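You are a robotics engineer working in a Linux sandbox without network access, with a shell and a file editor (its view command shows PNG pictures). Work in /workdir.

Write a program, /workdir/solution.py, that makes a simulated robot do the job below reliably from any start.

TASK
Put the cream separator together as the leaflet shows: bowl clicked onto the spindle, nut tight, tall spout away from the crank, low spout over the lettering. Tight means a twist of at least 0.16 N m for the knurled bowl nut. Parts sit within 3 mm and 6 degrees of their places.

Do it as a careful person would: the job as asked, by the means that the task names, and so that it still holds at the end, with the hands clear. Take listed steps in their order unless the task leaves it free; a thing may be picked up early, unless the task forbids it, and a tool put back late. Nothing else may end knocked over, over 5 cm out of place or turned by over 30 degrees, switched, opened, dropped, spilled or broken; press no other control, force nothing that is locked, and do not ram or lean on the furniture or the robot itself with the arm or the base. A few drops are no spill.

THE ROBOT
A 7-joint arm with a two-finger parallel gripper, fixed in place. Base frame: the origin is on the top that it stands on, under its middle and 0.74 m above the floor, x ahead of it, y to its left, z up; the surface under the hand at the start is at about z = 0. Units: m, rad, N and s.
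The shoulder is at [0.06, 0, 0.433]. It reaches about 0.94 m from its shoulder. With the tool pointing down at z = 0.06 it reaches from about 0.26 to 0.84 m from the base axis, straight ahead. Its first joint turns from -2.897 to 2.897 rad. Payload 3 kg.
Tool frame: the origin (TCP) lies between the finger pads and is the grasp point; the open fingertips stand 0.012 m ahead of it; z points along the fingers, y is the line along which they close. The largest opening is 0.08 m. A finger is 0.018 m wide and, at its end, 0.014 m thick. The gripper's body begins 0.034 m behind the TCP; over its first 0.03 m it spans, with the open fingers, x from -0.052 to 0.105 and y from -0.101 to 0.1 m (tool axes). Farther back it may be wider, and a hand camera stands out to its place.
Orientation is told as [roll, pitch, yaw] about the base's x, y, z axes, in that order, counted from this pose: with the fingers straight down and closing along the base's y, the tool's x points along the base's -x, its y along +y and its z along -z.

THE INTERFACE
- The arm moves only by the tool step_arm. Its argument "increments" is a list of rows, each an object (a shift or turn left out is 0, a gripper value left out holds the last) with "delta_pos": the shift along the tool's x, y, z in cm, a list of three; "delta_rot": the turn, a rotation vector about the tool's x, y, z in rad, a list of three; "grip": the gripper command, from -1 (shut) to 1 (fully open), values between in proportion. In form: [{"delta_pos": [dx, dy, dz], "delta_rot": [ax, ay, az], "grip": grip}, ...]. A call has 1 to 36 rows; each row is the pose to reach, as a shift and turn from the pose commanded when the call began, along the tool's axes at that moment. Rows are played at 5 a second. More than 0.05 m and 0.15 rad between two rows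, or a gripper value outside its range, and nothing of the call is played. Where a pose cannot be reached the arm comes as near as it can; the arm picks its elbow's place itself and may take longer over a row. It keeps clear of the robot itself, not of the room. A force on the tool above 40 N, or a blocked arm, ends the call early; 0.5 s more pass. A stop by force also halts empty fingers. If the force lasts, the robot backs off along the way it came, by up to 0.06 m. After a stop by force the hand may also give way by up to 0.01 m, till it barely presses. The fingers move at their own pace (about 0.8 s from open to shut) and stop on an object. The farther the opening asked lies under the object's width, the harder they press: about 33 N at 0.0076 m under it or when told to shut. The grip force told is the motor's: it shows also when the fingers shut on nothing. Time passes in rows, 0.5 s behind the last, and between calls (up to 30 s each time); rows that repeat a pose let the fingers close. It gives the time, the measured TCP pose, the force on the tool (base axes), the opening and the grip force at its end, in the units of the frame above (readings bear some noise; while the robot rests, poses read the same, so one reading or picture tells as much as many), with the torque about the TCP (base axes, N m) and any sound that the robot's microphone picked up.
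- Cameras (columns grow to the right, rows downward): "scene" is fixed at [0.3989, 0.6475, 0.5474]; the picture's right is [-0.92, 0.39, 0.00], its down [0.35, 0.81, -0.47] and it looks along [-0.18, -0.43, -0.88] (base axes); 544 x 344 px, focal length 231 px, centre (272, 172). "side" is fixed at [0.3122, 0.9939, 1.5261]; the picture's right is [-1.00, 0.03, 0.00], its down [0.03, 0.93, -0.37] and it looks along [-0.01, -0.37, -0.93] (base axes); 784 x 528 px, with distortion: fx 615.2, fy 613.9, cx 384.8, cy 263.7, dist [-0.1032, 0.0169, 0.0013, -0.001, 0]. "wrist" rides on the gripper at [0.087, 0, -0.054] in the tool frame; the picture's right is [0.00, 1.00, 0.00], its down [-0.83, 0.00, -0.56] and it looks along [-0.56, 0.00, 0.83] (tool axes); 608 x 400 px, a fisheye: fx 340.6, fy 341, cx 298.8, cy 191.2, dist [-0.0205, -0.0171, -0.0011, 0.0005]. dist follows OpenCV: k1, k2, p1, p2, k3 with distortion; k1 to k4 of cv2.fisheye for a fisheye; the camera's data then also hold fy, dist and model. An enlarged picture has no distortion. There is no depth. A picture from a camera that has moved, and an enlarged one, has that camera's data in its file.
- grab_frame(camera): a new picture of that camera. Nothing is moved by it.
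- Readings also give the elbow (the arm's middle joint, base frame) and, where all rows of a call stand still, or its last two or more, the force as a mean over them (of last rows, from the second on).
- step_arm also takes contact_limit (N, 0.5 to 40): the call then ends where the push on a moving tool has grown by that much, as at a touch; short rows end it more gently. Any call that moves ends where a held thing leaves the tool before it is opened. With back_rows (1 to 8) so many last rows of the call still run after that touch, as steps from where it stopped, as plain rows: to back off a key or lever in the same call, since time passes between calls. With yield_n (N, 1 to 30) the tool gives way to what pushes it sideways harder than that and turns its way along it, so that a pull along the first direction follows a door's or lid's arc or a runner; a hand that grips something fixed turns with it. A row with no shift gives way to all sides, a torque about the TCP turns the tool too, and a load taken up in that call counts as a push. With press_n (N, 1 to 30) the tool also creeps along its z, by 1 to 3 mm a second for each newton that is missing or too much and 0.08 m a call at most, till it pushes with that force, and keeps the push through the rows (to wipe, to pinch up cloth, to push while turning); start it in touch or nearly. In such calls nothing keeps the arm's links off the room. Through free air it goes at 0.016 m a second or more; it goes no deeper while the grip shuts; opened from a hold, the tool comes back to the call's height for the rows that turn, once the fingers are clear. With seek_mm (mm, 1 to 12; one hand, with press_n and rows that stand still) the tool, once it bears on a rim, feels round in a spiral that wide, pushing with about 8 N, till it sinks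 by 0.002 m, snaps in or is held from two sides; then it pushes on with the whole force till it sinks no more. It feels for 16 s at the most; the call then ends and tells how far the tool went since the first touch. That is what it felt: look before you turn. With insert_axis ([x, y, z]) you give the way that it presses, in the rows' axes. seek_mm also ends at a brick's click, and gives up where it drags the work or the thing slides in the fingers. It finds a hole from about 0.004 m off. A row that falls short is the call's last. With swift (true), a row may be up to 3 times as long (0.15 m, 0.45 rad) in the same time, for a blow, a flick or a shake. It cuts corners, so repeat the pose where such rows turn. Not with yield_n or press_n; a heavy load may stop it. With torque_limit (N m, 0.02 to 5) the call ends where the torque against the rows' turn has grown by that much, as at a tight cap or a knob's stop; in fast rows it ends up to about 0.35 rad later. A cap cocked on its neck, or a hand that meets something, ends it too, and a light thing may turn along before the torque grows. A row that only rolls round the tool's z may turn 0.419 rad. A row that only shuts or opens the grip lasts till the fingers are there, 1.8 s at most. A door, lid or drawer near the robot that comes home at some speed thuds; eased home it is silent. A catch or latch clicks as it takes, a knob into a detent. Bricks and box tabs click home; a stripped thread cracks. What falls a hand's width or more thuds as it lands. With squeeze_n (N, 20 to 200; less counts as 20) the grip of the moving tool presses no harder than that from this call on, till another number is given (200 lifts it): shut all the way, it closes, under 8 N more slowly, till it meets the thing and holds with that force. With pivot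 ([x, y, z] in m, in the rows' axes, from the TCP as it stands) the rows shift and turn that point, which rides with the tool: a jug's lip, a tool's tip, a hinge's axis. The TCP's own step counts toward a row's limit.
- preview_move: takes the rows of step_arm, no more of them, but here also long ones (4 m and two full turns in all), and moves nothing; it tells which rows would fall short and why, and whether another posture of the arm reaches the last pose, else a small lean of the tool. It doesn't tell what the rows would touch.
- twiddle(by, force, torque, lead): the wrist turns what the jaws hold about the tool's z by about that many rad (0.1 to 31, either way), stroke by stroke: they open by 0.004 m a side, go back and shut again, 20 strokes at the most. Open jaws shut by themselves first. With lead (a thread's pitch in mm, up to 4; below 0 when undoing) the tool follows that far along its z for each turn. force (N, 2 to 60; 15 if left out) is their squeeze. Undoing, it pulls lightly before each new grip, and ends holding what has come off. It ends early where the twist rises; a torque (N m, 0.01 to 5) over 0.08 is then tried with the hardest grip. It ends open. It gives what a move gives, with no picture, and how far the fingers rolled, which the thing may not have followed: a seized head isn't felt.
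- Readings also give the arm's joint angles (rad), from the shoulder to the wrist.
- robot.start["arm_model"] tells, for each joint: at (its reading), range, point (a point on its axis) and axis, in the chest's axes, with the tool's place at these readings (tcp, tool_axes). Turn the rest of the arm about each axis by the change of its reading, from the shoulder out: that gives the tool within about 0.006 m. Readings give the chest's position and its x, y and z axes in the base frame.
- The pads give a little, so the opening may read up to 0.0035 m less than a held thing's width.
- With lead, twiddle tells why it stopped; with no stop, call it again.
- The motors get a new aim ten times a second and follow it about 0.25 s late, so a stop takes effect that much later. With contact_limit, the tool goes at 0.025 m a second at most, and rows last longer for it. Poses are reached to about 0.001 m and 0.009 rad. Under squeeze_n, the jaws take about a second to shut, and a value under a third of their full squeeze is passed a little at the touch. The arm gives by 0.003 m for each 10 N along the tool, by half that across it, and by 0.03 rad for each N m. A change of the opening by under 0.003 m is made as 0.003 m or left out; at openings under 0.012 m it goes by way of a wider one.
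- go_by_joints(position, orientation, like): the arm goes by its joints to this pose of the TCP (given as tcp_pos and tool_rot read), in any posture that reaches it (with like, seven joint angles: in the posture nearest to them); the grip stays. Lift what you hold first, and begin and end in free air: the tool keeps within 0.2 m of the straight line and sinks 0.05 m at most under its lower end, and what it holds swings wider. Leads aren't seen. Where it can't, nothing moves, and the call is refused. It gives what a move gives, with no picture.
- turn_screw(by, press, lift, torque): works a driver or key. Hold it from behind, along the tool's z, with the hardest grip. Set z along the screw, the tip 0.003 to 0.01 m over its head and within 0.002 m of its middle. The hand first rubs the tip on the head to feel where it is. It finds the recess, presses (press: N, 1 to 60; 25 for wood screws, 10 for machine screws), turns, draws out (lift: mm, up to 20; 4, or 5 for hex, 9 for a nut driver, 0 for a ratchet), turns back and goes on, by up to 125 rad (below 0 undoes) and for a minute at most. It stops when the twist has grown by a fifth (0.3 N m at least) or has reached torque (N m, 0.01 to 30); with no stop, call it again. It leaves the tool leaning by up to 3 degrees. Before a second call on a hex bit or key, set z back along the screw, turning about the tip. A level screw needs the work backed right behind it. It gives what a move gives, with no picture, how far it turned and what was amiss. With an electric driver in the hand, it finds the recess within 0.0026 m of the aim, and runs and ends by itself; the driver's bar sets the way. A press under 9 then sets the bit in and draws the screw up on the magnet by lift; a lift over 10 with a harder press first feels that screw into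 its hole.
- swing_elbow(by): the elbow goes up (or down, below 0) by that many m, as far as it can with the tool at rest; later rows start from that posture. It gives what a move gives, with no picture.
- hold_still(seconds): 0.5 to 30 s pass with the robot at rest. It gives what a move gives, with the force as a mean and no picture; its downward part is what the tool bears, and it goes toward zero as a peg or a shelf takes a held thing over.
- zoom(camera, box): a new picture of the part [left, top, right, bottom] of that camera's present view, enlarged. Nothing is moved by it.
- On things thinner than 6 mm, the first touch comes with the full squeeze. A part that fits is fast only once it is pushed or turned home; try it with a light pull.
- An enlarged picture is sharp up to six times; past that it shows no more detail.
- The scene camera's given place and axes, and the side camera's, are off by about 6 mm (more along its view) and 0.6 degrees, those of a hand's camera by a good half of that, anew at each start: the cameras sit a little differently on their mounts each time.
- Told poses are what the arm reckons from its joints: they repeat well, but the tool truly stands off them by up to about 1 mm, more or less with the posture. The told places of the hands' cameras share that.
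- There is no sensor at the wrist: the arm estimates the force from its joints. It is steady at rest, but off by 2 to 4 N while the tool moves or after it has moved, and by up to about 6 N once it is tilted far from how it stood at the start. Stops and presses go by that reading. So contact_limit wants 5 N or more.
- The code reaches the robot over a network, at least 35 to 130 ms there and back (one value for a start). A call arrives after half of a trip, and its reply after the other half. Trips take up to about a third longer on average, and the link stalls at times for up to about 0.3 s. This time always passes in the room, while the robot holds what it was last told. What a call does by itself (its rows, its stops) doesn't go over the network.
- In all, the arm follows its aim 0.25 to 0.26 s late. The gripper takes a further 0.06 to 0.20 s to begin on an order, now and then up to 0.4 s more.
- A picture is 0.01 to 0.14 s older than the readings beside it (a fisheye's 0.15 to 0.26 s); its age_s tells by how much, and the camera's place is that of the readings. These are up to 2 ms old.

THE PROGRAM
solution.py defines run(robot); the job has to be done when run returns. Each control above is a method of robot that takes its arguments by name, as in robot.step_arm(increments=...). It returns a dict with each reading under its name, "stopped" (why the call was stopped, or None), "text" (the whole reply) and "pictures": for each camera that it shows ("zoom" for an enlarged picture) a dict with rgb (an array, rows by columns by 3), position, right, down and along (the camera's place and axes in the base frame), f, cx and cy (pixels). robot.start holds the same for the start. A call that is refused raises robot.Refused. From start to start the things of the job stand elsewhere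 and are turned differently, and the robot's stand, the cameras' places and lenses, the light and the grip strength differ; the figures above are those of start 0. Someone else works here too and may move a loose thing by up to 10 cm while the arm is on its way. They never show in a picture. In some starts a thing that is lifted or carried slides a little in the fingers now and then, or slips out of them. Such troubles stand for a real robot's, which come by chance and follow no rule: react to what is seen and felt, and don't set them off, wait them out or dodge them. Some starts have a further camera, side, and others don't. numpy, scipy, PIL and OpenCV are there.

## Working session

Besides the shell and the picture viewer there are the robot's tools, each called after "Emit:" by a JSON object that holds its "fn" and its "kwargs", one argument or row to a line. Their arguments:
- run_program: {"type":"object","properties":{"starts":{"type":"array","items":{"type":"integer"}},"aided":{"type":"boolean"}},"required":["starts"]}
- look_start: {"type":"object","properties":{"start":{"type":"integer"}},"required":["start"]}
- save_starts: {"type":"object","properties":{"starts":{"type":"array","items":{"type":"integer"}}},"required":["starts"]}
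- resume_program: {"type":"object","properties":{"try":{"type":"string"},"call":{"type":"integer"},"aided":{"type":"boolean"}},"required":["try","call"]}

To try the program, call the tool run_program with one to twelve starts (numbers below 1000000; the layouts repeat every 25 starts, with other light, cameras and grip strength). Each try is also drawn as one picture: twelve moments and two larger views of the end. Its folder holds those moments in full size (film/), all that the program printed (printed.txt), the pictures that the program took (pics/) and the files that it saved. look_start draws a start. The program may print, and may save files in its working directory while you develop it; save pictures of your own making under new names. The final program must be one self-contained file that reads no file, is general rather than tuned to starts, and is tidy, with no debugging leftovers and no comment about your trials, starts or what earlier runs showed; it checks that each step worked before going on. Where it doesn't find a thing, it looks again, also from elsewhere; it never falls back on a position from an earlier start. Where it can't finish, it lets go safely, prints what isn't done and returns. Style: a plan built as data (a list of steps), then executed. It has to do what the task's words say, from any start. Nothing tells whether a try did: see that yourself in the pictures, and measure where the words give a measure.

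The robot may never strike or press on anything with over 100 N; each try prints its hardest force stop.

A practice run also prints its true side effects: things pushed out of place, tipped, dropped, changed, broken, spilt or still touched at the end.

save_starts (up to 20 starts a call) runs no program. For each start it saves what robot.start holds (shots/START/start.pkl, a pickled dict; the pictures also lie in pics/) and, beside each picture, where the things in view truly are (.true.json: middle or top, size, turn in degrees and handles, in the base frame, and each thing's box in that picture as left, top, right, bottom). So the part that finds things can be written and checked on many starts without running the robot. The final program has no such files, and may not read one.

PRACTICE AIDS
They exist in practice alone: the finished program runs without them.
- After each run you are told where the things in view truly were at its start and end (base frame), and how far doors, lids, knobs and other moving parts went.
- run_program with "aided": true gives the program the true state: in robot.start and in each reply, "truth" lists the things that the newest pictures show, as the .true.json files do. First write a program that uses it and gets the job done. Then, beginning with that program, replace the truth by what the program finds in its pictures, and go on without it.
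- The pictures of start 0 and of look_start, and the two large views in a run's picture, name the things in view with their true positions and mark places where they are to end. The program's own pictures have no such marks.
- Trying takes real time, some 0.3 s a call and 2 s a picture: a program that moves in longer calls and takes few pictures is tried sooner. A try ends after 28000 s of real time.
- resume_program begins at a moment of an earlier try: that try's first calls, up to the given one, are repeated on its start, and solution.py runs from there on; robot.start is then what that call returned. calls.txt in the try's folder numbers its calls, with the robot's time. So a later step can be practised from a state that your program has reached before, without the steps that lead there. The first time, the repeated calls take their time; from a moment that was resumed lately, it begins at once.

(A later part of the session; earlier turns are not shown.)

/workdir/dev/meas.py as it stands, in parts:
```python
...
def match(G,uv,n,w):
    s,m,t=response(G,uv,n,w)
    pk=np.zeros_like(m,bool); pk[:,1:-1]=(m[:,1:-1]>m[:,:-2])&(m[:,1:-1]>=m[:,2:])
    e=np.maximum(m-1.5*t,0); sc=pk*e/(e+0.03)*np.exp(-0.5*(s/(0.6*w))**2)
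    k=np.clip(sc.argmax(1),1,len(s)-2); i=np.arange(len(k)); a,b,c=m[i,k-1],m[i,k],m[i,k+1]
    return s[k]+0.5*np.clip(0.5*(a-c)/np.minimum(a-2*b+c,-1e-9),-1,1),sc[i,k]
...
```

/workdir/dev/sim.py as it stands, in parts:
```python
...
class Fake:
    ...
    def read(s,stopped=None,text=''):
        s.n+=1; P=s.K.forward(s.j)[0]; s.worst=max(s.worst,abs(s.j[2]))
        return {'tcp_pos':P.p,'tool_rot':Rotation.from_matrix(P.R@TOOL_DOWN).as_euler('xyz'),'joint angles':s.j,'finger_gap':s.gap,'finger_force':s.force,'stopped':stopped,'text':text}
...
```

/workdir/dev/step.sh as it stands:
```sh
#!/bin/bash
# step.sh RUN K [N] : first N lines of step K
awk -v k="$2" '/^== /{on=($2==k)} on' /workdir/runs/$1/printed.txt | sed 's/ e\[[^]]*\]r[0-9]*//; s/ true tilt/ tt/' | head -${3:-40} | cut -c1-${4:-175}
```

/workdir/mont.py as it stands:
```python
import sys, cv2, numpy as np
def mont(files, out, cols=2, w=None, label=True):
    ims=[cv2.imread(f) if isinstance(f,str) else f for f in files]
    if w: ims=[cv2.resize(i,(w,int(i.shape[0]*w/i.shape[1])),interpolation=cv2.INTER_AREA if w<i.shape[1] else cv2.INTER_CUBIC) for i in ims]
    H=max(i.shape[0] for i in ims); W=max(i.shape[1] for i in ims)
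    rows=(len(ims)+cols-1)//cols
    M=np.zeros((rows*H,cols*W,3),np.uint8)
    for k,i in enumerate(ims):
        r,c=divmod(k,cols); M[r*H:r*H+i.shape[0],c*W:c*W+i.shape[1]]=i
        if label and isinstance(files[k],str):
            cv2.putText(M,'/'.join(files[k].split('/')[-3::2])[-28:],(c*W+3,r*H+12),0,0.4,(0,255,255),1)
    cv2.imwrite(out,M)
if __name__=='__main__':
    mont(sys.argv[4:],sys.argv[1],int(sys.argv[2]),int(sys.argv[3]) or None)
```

```bash
cd /workdir; cat > tmp/t04.py <<'E'
import re,glob
for f in sorted(glob.glob('/workdir/runs/0[23]*_*/printed.txt')):
    L=open(f).read().split('\n'); step=''
    for i,l in enumerate(L):
        if l.startswith('== '): step=' '.join(l.split()[1:3])
        if 'slipped out' in l:
            prev=[x for x in L[:i] if x.lstrip().startswith('#')]
            m=re.match(r'\s+#(\d+) (\w+).* t([\d.]+) (p\[[^]]*\])',prev[-1])
            grasp=[x for x in prev if 'squeeze_n' in x][-1]; g=re.match(r'\s+#(\d+) (\w+).* t([\d.]+) (p\[[^]]*\])',grasp)
            name=l.split(':')[0]
            nxt=[x.strip()[:75] for x in L[i:] if x.startswith('  inspect') or x.startswith('  seat')][:1]
            print(f.split('/')[3],step,m[2],'dt %.0f'%(float(m[3])-float(g[3])),m[4],'|',*nxt)
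E
python3 tmp/t04.py | cut -c1-200; grep -n "rests" src/*.py | head -30
```

```text
src/b_shapes.py:123:    maps heights (mm) to the colour below them; `rests` are the tilts (degrees) it can lie at."""
src/b_shapes.py:125:    def __init__(self, *solids, colours=None, rests=(0,)):
src/b_shapes.py:126:        self.solids, self.colours, self.rests = solids, colours or {}, np.radians(rests)
src/b_shapes.py:219:                        (8.3, height), (8.3, shoulder - 1, FAINT)]), colours={26: colour}, rests=(0, 125, 180))
src/b_shapes.py:230:             colours={127: STEEL}, rests=(0, 106))
src/b_shapes.py:235:             colours={108: STEEL}, rests=(0, 90))
src/b_shapes.py:236:NUT = Shape(Lathe([(6, 0), (15.8, 0), (15.8, 15), (6, 15)]), colours={16: BRASS}, rests=(0, 90))
src/b_shapes.py:238:                          (32.9, 67), (41, 67, FAINT)]), tube(77.7, 0.204), colours={88: STEEL}, rests=(0, 90))
src/b_shapes.py:245:FLOAT = Shape(Lathe([(0, 0), (16, 0, FAINT), (22, 3), (22, 8), (6, 11), (6, 25), (0, 25)]), colours={26: COPPER}, rests=(0, 133))
src/b_shapes.py:249:                       (7, 80), (0, 80)]), colours={60: BRASS, 81: BROWN}, rests=(86, 0))
src/d_find.py:113:    """The shape's pose when it rests on the origin, so tilted and turned."""
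src/d_find.py:123:    rests = [resting(body, tilt, yaw) for yaw in yaws]
src/d_find.py:127:        for rest in rests:
src/g_scene.py:97:        """The thing stood straight if nothing could tilt it, and slid along the line of sight till it rests."""
src/g_scene.py:113:        for tilt, places in [(shape.rests[0], spots), (ASTRIDE, brink), *((tilt, spots) for tilt in shape.rests[1:])]:
src/i_grasp.py:60:    """The holds in which the fingers point down at the part as it now rests."""
src/i_grasp.py:322:                poses = clear(max(part.shape.rests[:2]), spot)[::2]
src/j_job.py:363:        if abs(part.shape.rests - part.pose.tilt).min() < 0.3:Traceback (most recent call last):
  File "/workdir/tmp/t04.py", line 9, in <module>
    grasp=[x for x in prev if 'squeeze_n' in x][-1]; g=re.match(r'\s+#(\d+) (\w+).* t([\d.]+) (p\[[^]]*\])',grasp)
          ~~~~~~~~~~~~~~~~~~~~~~~~~~~~~~~~~~~~~^^^^
IndexError: list index out of range
```

```bash
cd /workdir; sed -n 150,265p src/b_shapes.py
```

```text
    def hides(self, points, eye):
        return np.any([solid.hides(points, eye) for solid in self.solids], axis=0)

    def distance(self, points):
        return np.min([solid.distance(points) for solid in self.solids], axis=0)

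    def edges(self, eye, most):
        points, tangents = map(np.concatenate, zip(*(solid.edges(eye) for solid in self.solids)))
        points, tangents = thinned(points, most), thinned(tangents, most)
        seen = ~self.hides(points, eye)
        return points[seen], tangents[seen]

    def patches(self, eye):
        """For each colour, points of the surface that face the eye."""
        points = thinned(self.cloud, 300)
        points = points[(self.distance(points + 2 * MM * unit(eye - points)) > MM) & ~self.hides(points, eye)]
        zone = np.searchsorted(list(self.colours), points[:, 2] / MM)
        return [(points[zone == k], colour) for k, colour in enumerate(self.colours.values())]


@dataclass(eq=False)
class Thing:
    """A shape at a place; score is the share of its edges that the pictures showed."""
    shape: Shape
    pose: Pose
    score: float = 0.0

    @cached_property
    def middle(self):
        return self.pose(self.shape.middle)

    @cached_property
    def cloud(self):
        return self.pose(self.shape.cloud)

    @property
    def sketch(self):
        return self.pose(self.shape.sketch)

    def distance(self, points):
        return self.shape.distance(self.pose.inverse(points))

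    def hides(self, points, eye):
        back = self.pose.inverse
        return self.shape.hides(back(points), back(eye))

    def at(self, pose):
        return Thing(self.shape, pose, self.score)

    def shifted(self, by):
        return self.at(self.pose.shifted(by))


def along_x(x, z, droop=0.0):
    """Lays a solid's axis along x, from the point (x, 0, z) in mm."""
    return Pose(np.array([x, 0, z]) * MM, turn([0, math.pi / 2 + droop, 0]))


def rod(radius, length, pose):
    return Lathe([(0, 0), (radius, 0, FAINT), (radius, length), (0, length)], pose)


def tube(height, droop):
    return Lathe([(0, 0), (8.5, 0, FAINT), (7, 59.2), (0, 59.2)], along_x(49, height, droop))


def cone(radius, shoulder, height, colour):
    return Shape(Lathe([(radius - 2, 0, FAINT), (radius, 0), (radius, 1.8), (13, shoulder), (13, height),
                        (8.3, height), (8.3, shoulder - 1, FAINT)]), colours={26: colour}, rests=(0, 125, 180))


FAINT = "faint"

# Colours as (log red/green, log blue/green).
STEEL, BRASS, COPPER, RED = (0.0, -0.04), (0.22, -0.8), (0.55, -0.5), (0.8, 0.0)
CREAM, YELLOW, BROWN, WOOD = (0.05, -0.12), (0.14, -0.57), (0.16, -0.1), (0.3, -0.4)

BOWL = Shape(Lathe([(0, 24), (5.3, 24, FAINT), (5.3, 1, FAINT), (6.4, 0), (38, 0), (38, 14), (34.4, 14), (34.4, 6, FAINT),
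                    (7.9, 6), (7.9, 109.6, FAINT), (5.8, 113.4), (5.8, 123, FAINT), (5, 126), (0, 126)]),
             colours={127: STEEL}, rests=(0, 106))
DISTRIBUTOR = cone(27, 13.7, 24, COPPER)
DISC = cone(29, 16.3, 24, STEEL)
TOP_DISC = cone(29, 16.3, 25, BRASS)
HOOD = Shape(Lathe([(31, 0), (34, 0), (34, 78.5), (16, 97.6), (16, 107.8), (8.2, 107.8), (8.2, 95, FAINT), (31, 77, FAINT)]),
             colours={108: STEEL}, rests=(0, 90))
NUT = Shape(Lathe([(6, 0), (15.8, 0), (15.8, 15), (6, 15)]), colours={16: BRASS}, rests=(0, 90))
TALL_SPOUT = Shape(Lathe([(41, 0), (45, 0), (45, 7, FAINT), (49.9, 7), (49.9, 87), (45.9, 87), (45.9, 70, FAINT), (32.9, 70),
                          (32.9, 67), (41, 67, FAINT)]), tube(77.7, 0.204), colours={88: STEEL}, rests=(0, 90))
LOW_SPOUT = Shape(Lathe([(20.9, 0, FAINT), (45, 0), (45, 7, FAINT), (49.9, 7), (49.9, 41), (45.9, 41), (45.9, 10, FAINT), (20.9, 10)]),
                  tube(17.8, 0.131), colours={42: YELLOW})
SPOUTS = TALL_SPOUT, LOW_SPOUT
BODIES, TUBES = ({spout: Shape(spout.solids[k], colours=spout.colours) for spout in SPOUTS} for k in (0, 1))
CHAMBER = Shape(Lathe([(4, 0, FAINT), (45, 0), (45, 7, FAINT), (49.9, 7), (49.9, 10), (29, 10, FAINT), (29, 39.2), (25.5, 39.2),
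                       (25.5, 10, FAINT), (4, 10)]), colours={40: STEEL})
FLOAT = Shape(Lathe([(0, 0), (16, 0, FAINT), (22, 3), (22, 8), (6, 11), (6, 25), (0, 25)]), colours={26: COPPER}, rests=(0, 133))
TANK = Shape(Lathe([(4.9, 0, FAINT), (24.5, 0, FAINT), (24.5, 9, FAINT), (33, 9, FAINT), (60, 27.8), (64.5, 64.2), (65, 68),
                    (62, 68), (57.3, 30, FAINT), (33, 12, FAINT), (11, 12, FAINT), (11, 26), (4.9, 26)]), colours={69: CREAM})
STOPPER = Shape(Lathe([(0, 0), (3, 0), (4.5, 2.1, FAINT), (4.9, 60.3, FAINT), (7.7, 60.3), (10.9, 64.2, FAINT), (10.9, 76.3),
                       (7, 80), (0, 80)]), colours={60: BRASS, 81: BROWN}, rests=(86, 0))
HOUSING = Shape(Lathe([(0, 12), (47, 12, FAINT), (35, 26, FAINT), (35, 72, FAINT), (51, 86.5), (51, 125), (46, 125), (46, 92, FAINT),
                       (13, 92, FAINT), (13, 96.3), (5, 96.3, FAINT), (5, 118.5, FAINT), (3.3, 120), (0, 120)]),
                Block((-70, 70), (-65, 65), (0, 11)),
                Lathe([(0, 0), (27, 0, FAINT), (27, 34), (18, 42, FAINT), (0, 42)], along_x(30, 62)),
                Block((73, 80), (-7, 7), (20, 68)),
                rod(9, 48, along_x(80, 25)), colours={126: RED})
MAT = Shape(Block((-440, 440), (-200, 130), (-10, 0)))
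LEANING = Pose(UP * 0.009, turn([math.radians(59.4), 0, 0]))
LEAFLET = Shape(Block((-210, 210), (0, 297), (-5, 0), LEANING),
                *(Block((x, x), (7, 266), (0.5, 0.5), LEANING) for x in (-202.5, -122, -40.5, 40.5, 122, 202.5)),
                *(Block((-202, 202), (y, y), (0.5, 0.5), LEANING) for y in (6.7, 93, 180, 266)))
HOLDER = Shape(Drilled((-20, 20), (-20, 20), (0, 20)), Lathe([(5.2, 1, FAINT), (6, 1, FAINT), (6, 20, FAINT), (5.2, 20)]),
               colours={21: WOOD})

# The robot: its stand and mast; the forearm, from the wrist along z; the room that the wrist may take up
# in any posture, in tool axes; and the faces of the open pads that the hand's camera sees.
```

```bash
cd /workdir; sed -i "s/grasp=\[x for x in prev if 'squeeze_n' in x\]\[-1\]/grasp=([x for x in prev if 'squeeze_n' in x] or prev)[-1]/" tmp/t04.py; python3 tmp/t04.py | cut -c1-190
```

```text
022_start0 2 disc step4 dt 0 p[261.3 -188.2 69.6] | inspect@144: DISC [262.2 -184.8 0.2] tilt 0.1 yaw -140 s0.88 err [-0.9 -0.7
022_start14 3 disc step11 dt 0 p[-133.5 -151.0 198.2] | inspect@147: DISC [-224.5 -149.6 1.0] tilt 0.2 yaw 109 s0.87 err [0.3 -0.6 
024_start14 2 disc step11 dt 4 p[-134.7 -150.7 215.7] | inspect@96: DISC [-224.6 -149.8 0.5] tilt 0.2 yaw 117 s0.86 err [0.4 -0.8 0
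024_start14 10 nut step4 dt 2 p[311.0 -148.9 56.7] | inspect@257: NUT [311.3 -146.4 -0.3] tilt 0.4 yaw -24 s0.79 moved [-0.9 1.1
024_start6 0 bowl step4 dt 2 p[-155.1 -23.4 65.1] | inspect@53: LOW_SPOUT [-289.8 -49.1 0.5] tilt 0.1 yaw 180 s0.73 err [-0.7 -
024_start6 8 top go_b0 dt 6 p[-64.7 -66.2 261.4] | inspect@240: TOP_DISC [-34.8 -90.2 24.8] tilt 124.0 yaw -1 s0.79 err [-1.0 
024_start9 16 stopper step4 dt 1 p[-326.1 -39.0 56.6] | inspect@582: STOPPER [-327.6 -40.6 -3.4] tilt 13.0 yaw 158 s0.22 err [-7.1 
027_start10 16 stopper step4 dt 1 p[-273.6 -49.6 58.3] | inspect@428: STOPPER [-204.6 -29.1 7.7] tilt 86.4 yaw -166 s0.84 err [-0.0 
028_start32 5 disc step16 dt 3 p[122.3 -69.0 158.7] | inspect@152: DISC [114.5 -173.9 0.7] tilt 0.1 yaw -56 s0.88 err [0.5 0.4 0.
028_start32 13 float step15 dt 5 p[146.2 -36.1 295.3] | inspect@340: CHAMBER [186.9 -42.0 0.4] tilt 0.2 yaw -23 s0.82 err [0.0 0.2 
028_start32 13 float step14 dt 4 p[186.1 -42.2 273.8] | inspect@353: CHAMBER [187.3 -41.6 0.4] tilt 0.2 yaw -6 s0.86 err [0.4 0.2 0
028_start37 15 tank step18 dt 4 p[358.8 -16.2 307.2] | inspect@389: TANK [354.0 53.1 0.4] tilt 0.2 yaw -79 s0.86 err [0.7 0.4 0.2]
028_start37 16 stopper step3 dt 22 p[10.5 -2.1 390.1] | inspect@513: STOPPER [574.8 228.7 -10.7] tilt 12.4 yaw -103 s0.30 err [-566
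030_start26 10 nut step4 dt 1 p[311.2 -146.4 56.6] | inspect@326: NUT [310.9 -147.8 -0.6] tilt 0.4 yaw -47 s0.77 moved [-1.5 -0.
030_start26 11 tall step18 dt 5 p[-407.4 184.4 316.6] | inspect@367: TALL_SPOUT [-497.2 38.8 111.3] tilt 97.6 yaw -136 s0.15 err [-
030_start35 8 top step4 dt 1 p[-315.2 -149.3 71.4] | inspect@222: TOP_DISC [-290.2 -147.4 -14.5] tilt 7.1 yaw 84 s0.06 err [29.1
030_start35 16 stopper go_b0 dt 5 p[-273.0 -49.0 158.8] | inspect@456: STOPPER [-265.2 -45.1 5.4] tilt 83.2 yaw -159 s0.63 err [-0.7 
030_start40 0 bowl go_b0 dt 4 p[-162.4 -42.5 187.1] | inspect@57: BOWL [-163.0 -42.7 0.6] tilt 0.0 yaw -70 s0.81 err [-0.2 -0.5 0
030_start40 5 disc step14 dt 4 p[-93.6 -152.1 237.4] | inspect@165: DISC [132.7 -189.9 1.1] tilt 0.1 yaw -44 s0.88 err [0.6 -1.1 1
030_start44 4 disc step4 dt 1 p[-223.2 -152.0 71.2] | inspect@136: DISC [128.8 67.1 0.4] tilt 0.1 yaw -24 s0.83 err [0.8 0.9 0.8]
030_start44 12 low step18 dt 5 p[-313.7 -71.1 278.7] | inspect@352: LOW_SPOUT [-291.2 -47.8 0.5] tilt 0.3 yaw -176 s0.85 err [1.3 
031_start21 8 top step18 dt 4 p[-275.4 -148.5 189.1] | inspect@403: TOP_DISC [-314.5 -148.3 0.2] tilt 0.2 yaw -37 s0.85 moved [0.3
031_start22 0 bowl step4 dt 2 p[-148.3 -22.6 70.6] | inspect@96: BOWL [-146.0 20.0 40.0] tilt 105.9 yaw 56 s0.62 moved [1.1 -0.1
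031_start58 16 stopper go_b0 dt 11 p[182.9 -68.2 411.8] | inspect@484: STOPPER [247.1 132.2 -3.5] tilt 83.7 yaw 41 s0.74 moved [0.7 3
031_start58 16 stopper go_b0 dt 5 p[346.6 104.6 157.1] | inspect@522: STOPPER [352.3 90.0 11.2] tilt 95.7 yaw -137 s0.64 moved [-0.9
031_start64 9 hood go_b0 dt 7 p[-105.2 82.9 305.8] | inspect@322: TALL_SPOUT [-334.2 122.9 -0.6] tilt 0.8 yaw -159 s0.83 moved [
031_start68 6 disc go_b0 dt 5 p[-55.5 -70.0 260.4] | inspect@220: DISC [368.1 -130.9 0.5] tilt 0.1 yaw 111 s0.87 moved [0.4 -0.0
031_start68 9 hood step4 dt 2 p[-145.5 93.6 153.6] | inspect@299: HOOD [-144.8 94.6 0.6] tilt 0.1 yaw 54 s0.87 moved [0.5 0.4 0.
031_start69 1 distributor step18 dt 4 p[-450.7 -121.8 126.5] | inspect@89: DISTRIBUTOR [-464.3 -47.0 13.7] tilt 179.8 yaw -18 s0.77 moved 
```

```bash
cd /workdir; grep find_housing runs/031_start*/printed.txt | cut -c1-150; for k in 13 14 15; do dev/step.sh 031_start20 $k 60 150 | tail -16; done
```

```text
runs/031_start20/printed.txt:  find_housing (132.2s): [0.287 0.328 0.01 ] 2.357 corr [2.1 -1.0 -0.6] [-7.0 0.9 6.4]
runs/031_start21/printed.txt:  find_housing (128.0s): [0.322 0.294 0.01 ] 2.355 corr [-0.0 1.2 -0.4] [2.1 6.0 5.7]
runs/031_start22/printed.txt:  find_housing (127.0s): [0.385 0.18  0.009] 1.571 corr [-3.1 2.7 2.8] [-2.3 -3.2 -3.7]
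runs/031_start23/printed.txt:  find_housing (119.2s): [0.286 0.329 0.01 ] 2.356 corr [-2.9 -1.9 -10.0] [-2.2 -3.2 -2.3]
runs/031_start24/printed.txt:  find_housing (118.3s): [0.435 0.029 0.01 ] 1.573 corr [-0.4 2.1 0.4] [6.0 3.9 3.8]
runs/031_start51/printed.txt:  find_housing (119.7s): [0.216 0.258 0.01 ] 2.358 corr [-2.2 0.8 -1.1] [0.8 -0.3 -0.9]
runs/031_start56/printed.txt:  find_housing (130.7s): [0.385 0.179 0.01 ] 1.569 corr [-0.6 -0.3 -7.6] [-4.8 -0.1 -3.3]
runs/031_start58/printed.txt:  find_housing (129.8s): [0.18  0.292 0.009] 2.360 corr [-2.6 6.8 1.7] [0.1 -3.0 -2.2]
runs/031_start64/printed.txt:  find_housing (123.5s): [0.287 0.328 0.01 ] 2.356 corr [1.5 -3.4 5.4] [-4.0 5.3 -1.6]
runs/031_start65/printed.txt:  find_housing (128.3s): [0.435 0.23  0.01 ] 1.568 corr [1.9 1.0 -1.9] [-9.8 -4.0 -4.4]
runs/031_start68/printed.txt:  find_housing (123.1s): [0.287 0.258 0.01 ] 2.355 corr [1.8 4.0 5.3] [-0.9 1.3 -2.6]
runs/031_start69/printed.txt:  find_housing (131.9s): [0.181 0.294 0.01 ] 2.356 corr [0.4 -2.5 0.4] [-6.3 1.2 3.2]
    #323 step4  t795.4 p[224.9 -35.2 71.0] j0.40,-0.76 F[0.7 -1.3 -0.1] g57.0/40 
  in_hand@324: CHAMBER [225.0 -35.3 39.5] tilt 0.0 yaw 4 s0.83 moved [-0.0 0.2 0.5]
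    #325 step16  t800.3 p[0.2 1.7 293.6] j0.63,0.27 F[-1.2 1.3 1.4] g57.0/41 
  in_hand@326: CHAMBER [0.1 1.5 262.1] tilt 0.2 yaw -31 s0.86 moved [0.1 -0.2 0.0]
    #327 step2  t802.4 p[0.1 0.5 277.7] j0.65,0.24 F[-2.6 -0.6 3.4] g57.0/41 
    #328 step2 {'contact_limit': 10} t803.4 p[0.2 0.5 274.4] j0.65,0.24 F[-0.7 0.3 1.9] g57.0/41 
  in_hand@329: CHAMBER [0.5 0.3 243.3] tilt 0.2 yaw -27 s0.86 moved [-0.3 0.4 0.4]
    #330 step1 {'contact_limit': 10} t805.2 p[0.2 0.5 274.6] j0.65,0.24 F[-0.7 0.2 1.9] g57.0/41 
    #331 step4 {'contact_limit': 10} t806.6 p[0.0 1.0 263.2] j0.66,0.22 F[-1.7 -1.3 0.2] g57.0/40 
  in_hand@332: CHAMBER [0.4 0.9 232.0] tilt 0.2 yaw -32 s0.86 moved [-0.2 -0.1 -0.1]
    #333 step1 {'contact_limit': 10} t808.3 p[-1.0 -0.3 264.0] j0.66,0.21 F[-1.9 -0.3 -0.2] g57.0/41 
    #334 step1 {'contact_limit': 6} t809.2 p[-0.9 -0.2 263.4] j0.66,0.21 F[-1.6 -0.8 1.9] g57.0/41 
    #335 step1  t810.7 p[-1.0 -0.4 262.2] j0.66,0.21 F[-0.7 -0.5 3.4] g63.9/0 
    #336 step4  t812.2 p[-0.7 -0.0 316.6] j0.60,0.28 F[-2.6 -0.6 0.3] g63.9/0 
    #337 step1  t813.2 p[-0.7 -0.1 316.5] j0.60,0.28 F[-2.7 -0.5 0.4] g69.9/0 
  seat CHAMBER [-0.7 -0.3 231.6] tilt 0.0 yaw -36 s0.83 off [-0.8 -0.5 -0.6]
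  inspect@342: TANK [355.3 49.9 -0.2] tilt 0.2 yaw -133 s0.87 moved [-0.3 0.8 -0.2]
  inspect@343: FLOAT [408.3 -64.3 -0.3] tilt 0.1 yaw 7 s0.84 moved [-0.2 0.8 -0.3]
    #344 step3  t837.8 p[408.3 -64.2 48.7] j0.32,-0.48 F[-0.6 -2.4 1.5] g28.5/0 
    #345 step1 {'contact_limit': 6} t839.3 p[408.4 -64.1 26.6] j0.30,-0.49 F[-1.8 -2.4 1.8] g28.5/0 
    #346 step1 {'squeeze_n': 200.0} t840.5 p[408.2 -64.2 26.5] j0.30,-0.49 F[-1.7 -2.4 2.1] g10.5/41 
    #347 step4  t842.0 p[408.1 -64.2 66.0] j0.33,-0.47 F[-1.9 -1.1 2.3] g10.5/42 
  in_hand@348: FLOAT [408.8 -64.1 39.7] tilt 0.4 yaw 6 s0.79 moved [-0.7 0.5 0.7]
    #349 step18  t847.3 p[51.8 -40.5 312.6] j0.50,0.04 F[-2.0 -1.4 1.5] g10.5/41 
    #350 step3  t848.5 p[-1.0 -1.1 320.0] j0.38,0.16 F[0.0 0.5 2.4] g10.5/41 
  in_hand@351: FLOAT [-0.9 -0.9 293.3] tilt 0.2 yaw 60 s0.79 moved [0.7 0.2 -0.4]
    #352 step2  t850.4 p[-1.2 -0.8 304.3] j0.39,0.15 F[-0.9 -0.5 1.3] g10.5/41 
    #353 step12 {'yield_n': 3, 'contact_limit': 10} t853.5 p[-0.7 -0.7 271.3] j0.40,0.13 F[-1.0 0.2 3.7] g10.5/41 
    #354 step1  t854.5 p[-0.7 -1.5 270.8] j0.40,0.12 F[-1.1 -0.5 3.0] g15.6/0 
    #355 step4  t856.0 p[-1.0 -1.5 326.3] j0.37,0.16 F[-0.5 -1.1 0.7] g15.6/0 
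    #356 step1  t857.4 p[-1.0 -1.7 326.0] j0.37,0.16 F[-0.5 -1.2 0.8] g69.6/0 
  seat FLOAT [0.4 -0.8 241.6] tilt 0.1 yaw 60 s0.83 off [1.1 -0.6 -0.6]
  in_hand@366: TANK [355.4 49.2 39.3] tilt 0.5 yaw -116 s0.81 moved [-0.3 1.4 -1.1]
    #367 step18  t880.4 p[2.0 -64.6 356.4] j0.26,0.11 F[-3.7 0.9 -0.2] g3.9/41 
    #368 step1  t881.2 p[-33.4 -53.3 357.3] j0.22,0.13 F[-1.6 -0.4 1.5] g3.9/41 
  in_hand@369: TANK [-1.4 -0.1 293.3] tilt 0.2 yaw -150 s0.80 moved [0.1 0.4 0.5]
    #370 step2  t883.2 p[-33.1 -54.0 341.8] j0.22,0.13 F[-0.7 -0.1 1.3] g3.9/41 
    #371 step2 {'contact_limit': 10} t884.2 p[-33.0 -53.8 337.6] j0.22,0.13 F[-2.7 0.2 2.0] g3.9/41 
  in_hand@372: TANK [-1.5 -0.7 273.0] tilt 0.2 yaw -150 s0.83 moved [0.3 -0.4 -0.5]
    #373 step1 {'contact_limit': 10} t886.0 p[-32.0 -54.3 338.1] j0.22,0.13 F[-1.3 0.0 1.1] g3.9/41 
    #374 step4 {'contact_limit': 10} t887.5 p[-32.3 -53.9 327.3] j0.22,0.13 F[-0.8 -1.3 2.1] g3.9/41 
  in_hand@375: TANK [0.4 -0.2 263.3] tilt 0.4 yaw -150 s0.82 moved [-0.4 -0.1 0.0]
    #376 step1 {'contact_limit': 10} t889.3 p[-32.5 -53.0 327.8] j0.22,0.13 F[-1.2 -1.9 0.5] g3.9/41 
    #377 step1 {'contact_limit': 6} t890.1 p[-32.6 -53.0 327.4] j0.22,0.13 F[-1.1 -2.8 5.4] g3.9/41 
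    #378 step1  t891.9 p[-32.6 -52.8 327.5] j0.22,0.13 F[-0.9 -2.3 2.4] g9.9/0 
    #379 step4  t893.4 p[-32.4 -52.6 382.2] j0.22,0.14 F[-1.0 -0.4 0.8] g9.9/0 
    #380 step1  t894.8 p[-32.4 -52.7 381.9] j0.22,0.14 F[-1.0 -0.3 0.8] g69.6/0 
  seat TANK [-0.4 0.6 262.9] tilt 0.1 yaw -146 s0.84 off [0.3 0.9 0.4]
```

```bash
cd /workdir; dev/step.sh 031_start20 16 60 190 | tail -24; for r in 20 21 68 56; do echo == $r; grep -n "force on the tool\|40 N\|exceed" runs/031_start$r/printed.txt | cut -c1-260 | head -4;  done; cat runs/031_start20/calls.txt | awk '{print $4}' | sort | uniq -c
```

```text
    #384 go_b0  t906.3 p[175.8 124.9 206.9] j0.34,-0.01 F[-1.8 -0.6 1.4] g33.6/0 
    #385 go_b0  t907.6 p[158.5 146.9 115.1] j0.08,-0.16 F[-2.4 -1.6 0.5] g33.6/0 
  inspect@386: STOPPER [157.4 147.8 -9.8] tilt 0.6 yaw -68 s0.77 moved [-0.3 -0.5 0.2]
    #387 step4  t909.9 p[158.6 147.9 85.4] j0.04,-0.21 F[-0.3 -0.3 2.7] g33.6/0 
    #388 step1 {'contact_limit': 6} t911.6 p[158.3 148.0 62.9] j0.02,-0.23 F[0.9 -0.5 3.1] g33.6/0 
    #389 step1 {'squeeze_n': 200.0} t912.9 p[158.3 148.0 63.0] j0.02,-0.23 F[0.9 -0.4 3.4] g21.0/41 
    #390 step4  t914.3 p[158.3 147.9 103.3] j0.07,-0.20 F[-1.0 -1.5 -0.7] g21.0/41 
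  in_hand@391: STOPPER [158.8 148.1 29.9] tilt 0.5 yaw -66 s0.79 moved [-0.6 1.0 -0.5]
    #392 step15  t919.2 p[-0.4 -0.7 433.9] j-0.17,-0.27 F[-3.4 0.6 0.9] g21.0/41 
    #393 step5  t920.8 p[-0.1 0.8 383.7] j-0.21,-0.28 F[-2.0 -0.4 1.4] g21.0/41 
  in_hand@394: STOPPER [-2.9 1.8 312.1] tilt 1.7 yaw -63 s0.75 moved [0.7 -1.8 1.8]
    #395 step2  t922.7 p[1.0 0.3 366.4] j-0.22,-0.26 F[0.1 -0.4 2.2] g21.0/41 
    #396 step9 {'yield_n': 3, 'contact_limit': 10} t924.2 p[1.7 -0.3 362.2] j-0.22,-0.26 F[-0.6 -1.2 3.4] g21.0/41 stopped in row 5: touch
    #397 step7 {'yield_n': 3, 'contact_limit': 10} t925.4 p[1.9 -0.4 362.2] j-0.21,-0.26 F[-0.2 -0.8 2.6] g21.0/41 stopped in row 3: touch
  in_hand@398: STOPPER [1.1 -0.1 289.3] tilt 0.7 yaw -60 s0.74 moved [0.3 0.6 -1.2]
    #399 step4 {'press_n': 8, 'seek_mm': 3, 'insert_axis': [-0.2338153832701807, 0.0038891136775260626, 0.9722732338910818]} t932.0 p[0.3 2.4 346.9] j-0.21,-0.26 F[-0.3 -0.8 1.7] g20.7/41 th
    #400 step2 {'yield_n': 3, 'contact_limit': 10} t933.0 p[0.7 2.0 346.9] j-0.21,-0.26 F[-1.2 -1.8 8.7] g20.7/41 
    #401 step1  t934.7 p[0.7 2.1 346.8] j-0.21,-0.26 F[-0.9 -1.0 0.7] g27.9/0 
    #402 step4  t936.1 p[1.1 1.5 401.7] j-0.18,-0.24 F[-1.5 -1.5 0.6] g27.9/0 
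    #403 step1  t937.4 p[1.1 1.5 401.5] j-0.18,-0.24 F[-1.6 -1.5 0.6] g70.5/0 
  seat STOPPER [1.0 2.2 273.8] tilt 0.5 yaw -59 s0.80 off [1.4 1.6 0.1]
The separator is together.
    #405 step3  t939.7 p[0.5 1.5 490.0] j-0.15,-0.22 F[-2.9 -0.3 0.5] g70.5/0 
-                                                                                                                                                                                             
== 20
119:    #103 step1 {'squeeze_n': 200.0} t226.7 p[224.1 -150.2 30.4] e[0.0 0.0 0.0]r0 j0.28,-0.50 F[-1.4 -1.0 3.1] g23.1/41 stopped in row 1: the force on the tool passed its limit at 40 N (the readings are from after the stop)
== 21
221:    #167 step1 {'contact_limit': 6} t357.0 p[-109.8 -99.8 38.2] e[0.0 0.0 0.0]r0 j0.01,-0.09 F[1.2 1.9 0.6] g0.3/0 stopped in row 1: the force on the tool passed its limit at 40 N (the readings are from after the stop)
310:    #246 step1 {'squeeze_n': 200.0} t525.9 p[143.3 -50.9 36.4] e[0.0 0.0 0.0]r0 j-0.02,0.44 F[-0.3 -0.3 -0.6] g23.2/42 stopped in row 1: the force on the tool passed its limit at 40 N (the readings are from after the stop)
== 68
555:    #499 step1 {'squeeze_n': 200.0} t1223.3 p[142.3 101.8 24.3] e[0.0 0.0 0.0]r0 j0.05,-0.20 F[1.4 -3.0 1.1] g0.0/32 stopped in row 1: the force on the tool passed its limit at 40 N (the readings are from after the stop)
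== 56
90:    #77 step4 {'press_n': 8, 'seek_mm': 3, 'insert_axis': [-0.004999979166692708, -0.004999916667083332, 0.9999750002083327]} t183.8 p[1.4 -1.0 188.5] e[0.0 0.0 0.0]r0 j0.23,-0.02 F[0.6 -0.7 0.9] g25.1/37 the tool went since the first touch: [-0.0002, -0.00
     16 go_by_joints
      2 grab_frame
    279 step_arm
      3 twiddle
    105 zoom
```

```bash
cd /workdir; cat > tmp/t05.py <<'E'
import re,glob
for f in sorted(glob.glob('/workdir/runs/03[01]_*/printed.txt')+glob.glob('/workdir/runs/02[78]_*/printed.txt')):
    step='pre'; seeks={}; last=[]
    for l in open(f):
        if l.startswith('== '): step=l.split()[1]
        if 'seek_mm' in l: seeks[step]=seeks.get(step,0)+1
        if step=='16' and ('in_hand' in l or '  seat' in l or 'seek_mm' in l): last.append(l.strip())
    print(f.split('/')[3],seeks)
    if '16' in seeks:
        i=[k for k,l in enumerate(last) if 'seek_mm' in l][-1]
        for l in last[max(0,i-3):]: print('     ',re.sub(r"\{.*\}|e\[.*\]r\d+",'',l)[:210])
E
python3 tmp/t05.py; ls runs/031_start20/o39*
```

```text
027_start10 {}
027_start11 {}
027_start12 {}
027_start2 {'9': 1}
027_start4 {'9': 1, '16': 1}
      in_hand@444: STOPPER [208.7 91.5 41.8] tilt 0.5 yaw -102 s0.74 err [-0.8 -1.1 1.3] true tilt 1 moved [0.2 0.2 -0.5]
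      in_hand@453: STOPPER [0.5 0.0 311.6] tilt 0.5 yaw -150 s0.71 err [-1.7 -0.9 1.2] true tilt 1 moved [0.5 0.1 0.1]
      in_hand@457: STOPPER [-0.4 -0.0 289.5] tilt 1.3 yaw -150 s0.69 err [-1.9 -0.4 0.1] true tilt 0 moved [-1.1 -0.8 -0.4]
      #458 step4  t920.5 p[2.5 1.1 346.5]  j0.02,-0.01 F[-2.4 -2.2 8.9] g20.8/41 the tool went since the first touch: [-0.0005, 0.0018, -0.0017]
      seat STOPPER [0.1 0.6 274.5] tilt 1.0 yaw -150 s0.77 err [-1.1 -0.4 0.1] true tilt 0 off [-0.3 0.5 0.8]
027_start5 {'16': 1}
      in_hand@395: STOPPER [183.8 138.8 31.6] tilt 2.0 yaw -167 s0.79 err [1.8 -2.3 1.5] true tilt 0 moved [1.4 -1.8 1.8]
      in_hand@398: STOPPER [0.7 0.3 310.3] tilt 0.0 yaw 153 s0.79 err [-0.0 -2.0 0.3] true tilt 2 moved [-0.5 0.1 -0.8]
      in_hand@402: STOPPER [-0.7 1.3 290.3] tilt 2.0 yaw 151 s0.76 err [-0.8 -2.3 1.2] true tilt 0 moved [0.1 -1.3 0.2]
      #403 step4  t868.0 p[1.5 0.8 346.0]  j-0.17,-0.19 F[-1.6 -1.2 -0.3] g20.8/36 the tool went since the first touch: [-0.0014, -0.003, -0.0158] stopped in row 4: it sank and bears again, or is held from two sides
      seat STOPPER [0.6 0.3 273.3] tilt 0.3 yaw 150 s0.82 err [-0.2 0.9 -0.7] true tilt 0 off [0.1 0.4 -0.4]
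028_start31 {'3': 1, '7': 1, '8': 1}
028_start32 {}
028_start33 {'3': 1, '6': 1, '8': 1, '9': 1}
028_start34 {'9': 1}
028_start37 {}
028_start38 {'9': 1}
030_start25 {'2': 1, '9': 1}
030_start26 {}
030_start28 {'5': 1, '7': 1, '9': 1, '16': 1}
      in_hand@446: STOPPER [139.6 150.1 32.0] tilt 2.2 yaw 159 s0.78 err [-0.9 -2.7 1.7] true tilt 0 moved [-0.8 -1.1 0.3]
      in_hand@449: STOPPER [2.8 -0.8 310.1] tilt 0.8 yaw 156 s0.78 err [-0.6 -0.8 -0.1] true tilt 2 moved [0.7 1.5 -0.9]
      in_hand@453: STOPPER [-0.4 0.5 289.9] tilt 1.1 yaw 153 s0.80 err [-1.4 -1.7 0.7] true tilt 1 moved [-0.4 -0.8 0.7]
      #454 step4  t994.7 p[0.5 1.4 347.4]  j0.09,-0.22 F[-2.0 -0.9 2.6] g20.8/39 the tool went since the first touch: [-0.0021, -0.001, -0.0154] stopped in row 4: it sank and bears again, or is held from two sides
      seat STOPPER [0.7 0.6 273.8] tilt 0.4 yaw 149 s0.82 err [-0.0 -0.0 -0.4] true tilt 0 off [0.4 0.3 0.1]
030_start35 {}
030_start36 {'9': 1}
030_start39 {}
030_start40 {'9': 1}
030_start41 {'1': 1, '9': 1}
030_start42 {'5': 1}
030_start43 {'9': 1}
030_start44 {}
030_start62 {'9': 1}
031_start20 {'9': 1, '16': 1}
      in_hand@391: STOPPER [158.8 148.1 29.9] tilt 0.5 yaw -66 s0.79 moved [-0.6 1.0 -0.5]
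      in_hand@394: STOPPER [-2.9 1.8 312.1] tilt 1.7 yaw -63 s0.75 moved [0.7 -1.8 1.8]
      in_hand@398: STOPPER [1.1 -0.1 289.3] tilt 0.7 yaw -60 s0.74 moved [0.3 0.6 -1.2]
      #399 step4  t932.0 p[0.3 2.4 346.9]  j-0.21,-0.26 F[-0.3 -0.8 1.7] g20.7/41 the tool went since the first touch: [-0.0009, -0.0036, -0.0152] stopped in row 4: it sank and bears again, or is held from two sides
      seat STOPPER [1.0 2.2 273.8] tilt 0.5 yaw -59 s0.80 off [1.4 1.6 0.1]
031_start21 {'1': 1, '3': 1, '5': 1, '7': 1, '9': 1}
031_start22 {}
031_start23 {'9': 1}
031_start24 {'16': 1}
      in_hand@398: STOPPER [206.1 89.1 41.7] tilt 2.2 yaw -47 s0.74 moved [0.7 -1.6 1.2]
      in_hand@401: STOPPER [1.3 -0.9 310.1] tilt 0.9 yaw -91 s0.77 moved [0.9 0.8 -1.6]
      in_hand@405: STOPPER [1.3 1.0 288.6] tilt 2.5 yaw -92 s0.73 moved [-0.2 1.2 0.5]
      #406 step4  t901.3 p[-0.3 0.5 345.8]  j0.32,-0.06 F[2.1 -1.9 7.2] g21.0/44 the tool went since the first touch: [-0.0027, -0.0014, -0.0013]
      seat STOPPER [-0.2 2.1 274.6] tilt 1.1 yaw -90 s0.81 off [0.1 1.5 0.9]
031_start51 {'9': 1}
031_start56 {'1': 1, '4': 1, '9': 1}
031_start58 {'9': 1}
031_start64 {}
031_start65 {}
031_start68 {}
031_start69 {}
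runs/031_start20/o391_STOPPER.jpg
runs/031_start20/o394_STOPPER.jpg
runs/031_start20/o398_STOPPER.jpg
```

```bash
cd /workdir; python3 mont.py tmp/m.png 3 460 runs/031_start20/o391_STOPPER.jpg runs/031_start20/o394_STOPPER.jpg runs/031_start20/o398_STOPPER.jpg runs/031_start24/o398_STOPPER.jpg runs/031_start24/o401_STOPPER.jpg runs/031_start24/o405_STOPPER.jpg; cat src/d_find.py | sed -n 1,110p
```

```text
# ---------------------------------------------------------------- finding things

def spread(shift=0.0, lift=0.0, tilt=0.0, yaw=0.0):
    """How far a pose may be off: x, y, z in m, then turns about them in rad."""
    return np.diag([shift, shift, lift, tilt, tilt, yaw])


def nudged(thing, change):
    return Thing(thing.shape, thing.pose.turned(change[3:], thing.middle).shifted(change[:3]))


def rate(thing, views, others=(), tolerance=0.35 * MM):
    """The share of the thing's visible edges that the pictures show."""
    marks = [np.zeros(12)]
    for view in views:
        points, tangents = view.outline(thing, others)
        if len(points):
            marks.append(view.agreement(points, view.normals(points, tangents), tolerance))
    return np.concatenate(marks).mean()


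def anneal(thing, views, doubt, others=(), rounds=5, count=400):
    """A random search for the pose whose edges best meet those of the pictures."""
    random = np.random.default_rng(0)
    lever = np.r_[np.ones(3), np.full(3, thing.shape.radius * 0.6)]
    scatter = doubt
    for _ in range(rounds):
        changes = random.normal(size=(count, 6)) @ scatter
        changes[0] = 0
        turns = Rotation.from_rotvec(changes[:, 3:]).as_matrix()
        tolerance = max(0.4 * MM, 0.35 * (changes.std(0) * lever).max())
        marks = np.zeros(count)
        for view in views:
            points, tangents = view.outline(thing, others, 220)
            if len(points):
                moved = (points - thing.middle) @ turns.transpose(0, 2, 1) + thing.middle + changes[:, None, :3]
                marks += view.agreement(moved, view.normals(points, tangents), tolerance).sum(1)
        best = changes[np.argsort(-marks)[:count // 25]]
        thing = nudged(thing, best[:4].mean(0))
        values, vectors = np.linalg.eigh(0.75 * np.cov(best.T) + 0.15 * scatter.T @ scatter)
        scatter = (vectors * np.sqrt(np.maximum(values, 0))).T
    return thing


def edge_matches(thing, view, reach, others=()):
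    """Edge points of the thing, with the pixel, normal and weight of the edge seen near each."""
    points, tangents = view.outline(thing, others)
    if not len(points):
        return points, np.zeros((0, 2)), np.zeros((0, 2)), np.zeros(0)
    uv, normals = view.pixels(points), view.normals(points, tangents)
    offset, weight = view.nearest_edges(uv, normals, max(2.0, reach / view.scale(thing.middle)))
    return points, uv + normals * offset[:, None], normals, weight


def polish(thing, views, doubt, others=(), reaches=(1.5, 1.0, 0.7, 0.4)):
    """Fits the pose to the edges nearby by robust least squares."""
    for reach in np.array(reaches) * MM:
        rows, misses, weights = [np.zeros((1, 6))], [[0.0]], [[0.0]]
        for view in views:
            points, seen, normals, weight = edge_matches(thing, view, reach, others)
            scale, uv = view.scale(thing.middle), view.pixels(points)
            slope = np.stack([((view.pixels(points + 1e-5 * e) - uv) * normals).sum(1) for e in np.eye(3)], 1) * scale / 1e-5
            rows.append(np.c_[slope, np.cross(points - thing.middle, slope)] @ doubt.T)
            misses.append(((seen - uv) * normals).sum(1) * scale)
            weights.append(weight ** 2)
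        J, miss, weight = map(np.concatenate, (rows, misses, weights))
        change = np.zeros(6)
        for softness in (1 / 2, 1 / 3, 1 / 4, 1 / 4):
            w = weight / (1 + ((miss - J @ change) / (softness * reach)) ** 2) / (0.5 * MM) ** 2
            change = np.linalg.solve(J.T @ (J * w[:, None]) + np.eye(6), J.T @ (w * miss))
        thing = nudged(thing, change @ doubt)
    thing.score = rate(thing, views, others)
    return thing


def fit(thing, views, doubt, others=()):
    """The better of a fit from where the thing is thought to be and a fit after a search."""
    starts = thing, anneal(thing, views, doubt, others)
    return max((polish(start, views, doubt, others) for start in starts), key=lambda t: t.score)


def colour_miss(thing, views, others=()):
    """How far the thing's colours in the pictures are from those of its material."""
    misses = []
    for view in views:
        zones = [(thing.pose(points), colour) for points, colour in thing.shape.patches(thing.pose.inverse(view.camera.p))]
        zones = [(points[view.shows(points, others)], colour) for points, colour in zones]
        misses += [max(view.colour_miss(*zone) for zone in zones if len(zone[0]) > 3)] if any(
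            len(points) > 3 for points, _ in zones) else []
    return np.median(misses) if misses else 0.0


def best_spin(spout, views, others=(), most=math.pi):
    """The spout turned about its own axis to where the pictures show the edges and the colour of its tube."""
    def merit(spin):
        spun = spout.at(spout.pose @ upright([0, 0, 0], spin))
        tube, screens = Thing(TUBES[spout.shape], spun.pose), [*others, spun]
        return rate(tube, views, screens, 1.2 * MM) - 0.8 * colour_miss(tube, views, screens) - 0.6 * min(abs(spin), 0.1)

    best = max((spin for spin in wrap(circle(144)) if abs(spin) <= most), key=merit)
    return polish(spout.at(spout.pose @ upright([0, 0, 0], best)), views, spread(0.002, 0.002, 0.04, 0.03), others)


def like_spun(thing, model):
    """A round thing spun about its own axis to agree with the model."""
    spin = (thing.pose.inverse @ model.pose).yaw if thing.shape.round else 0
    return thing.at(thing.pose @ upright([0, 0, 0], spin))
```

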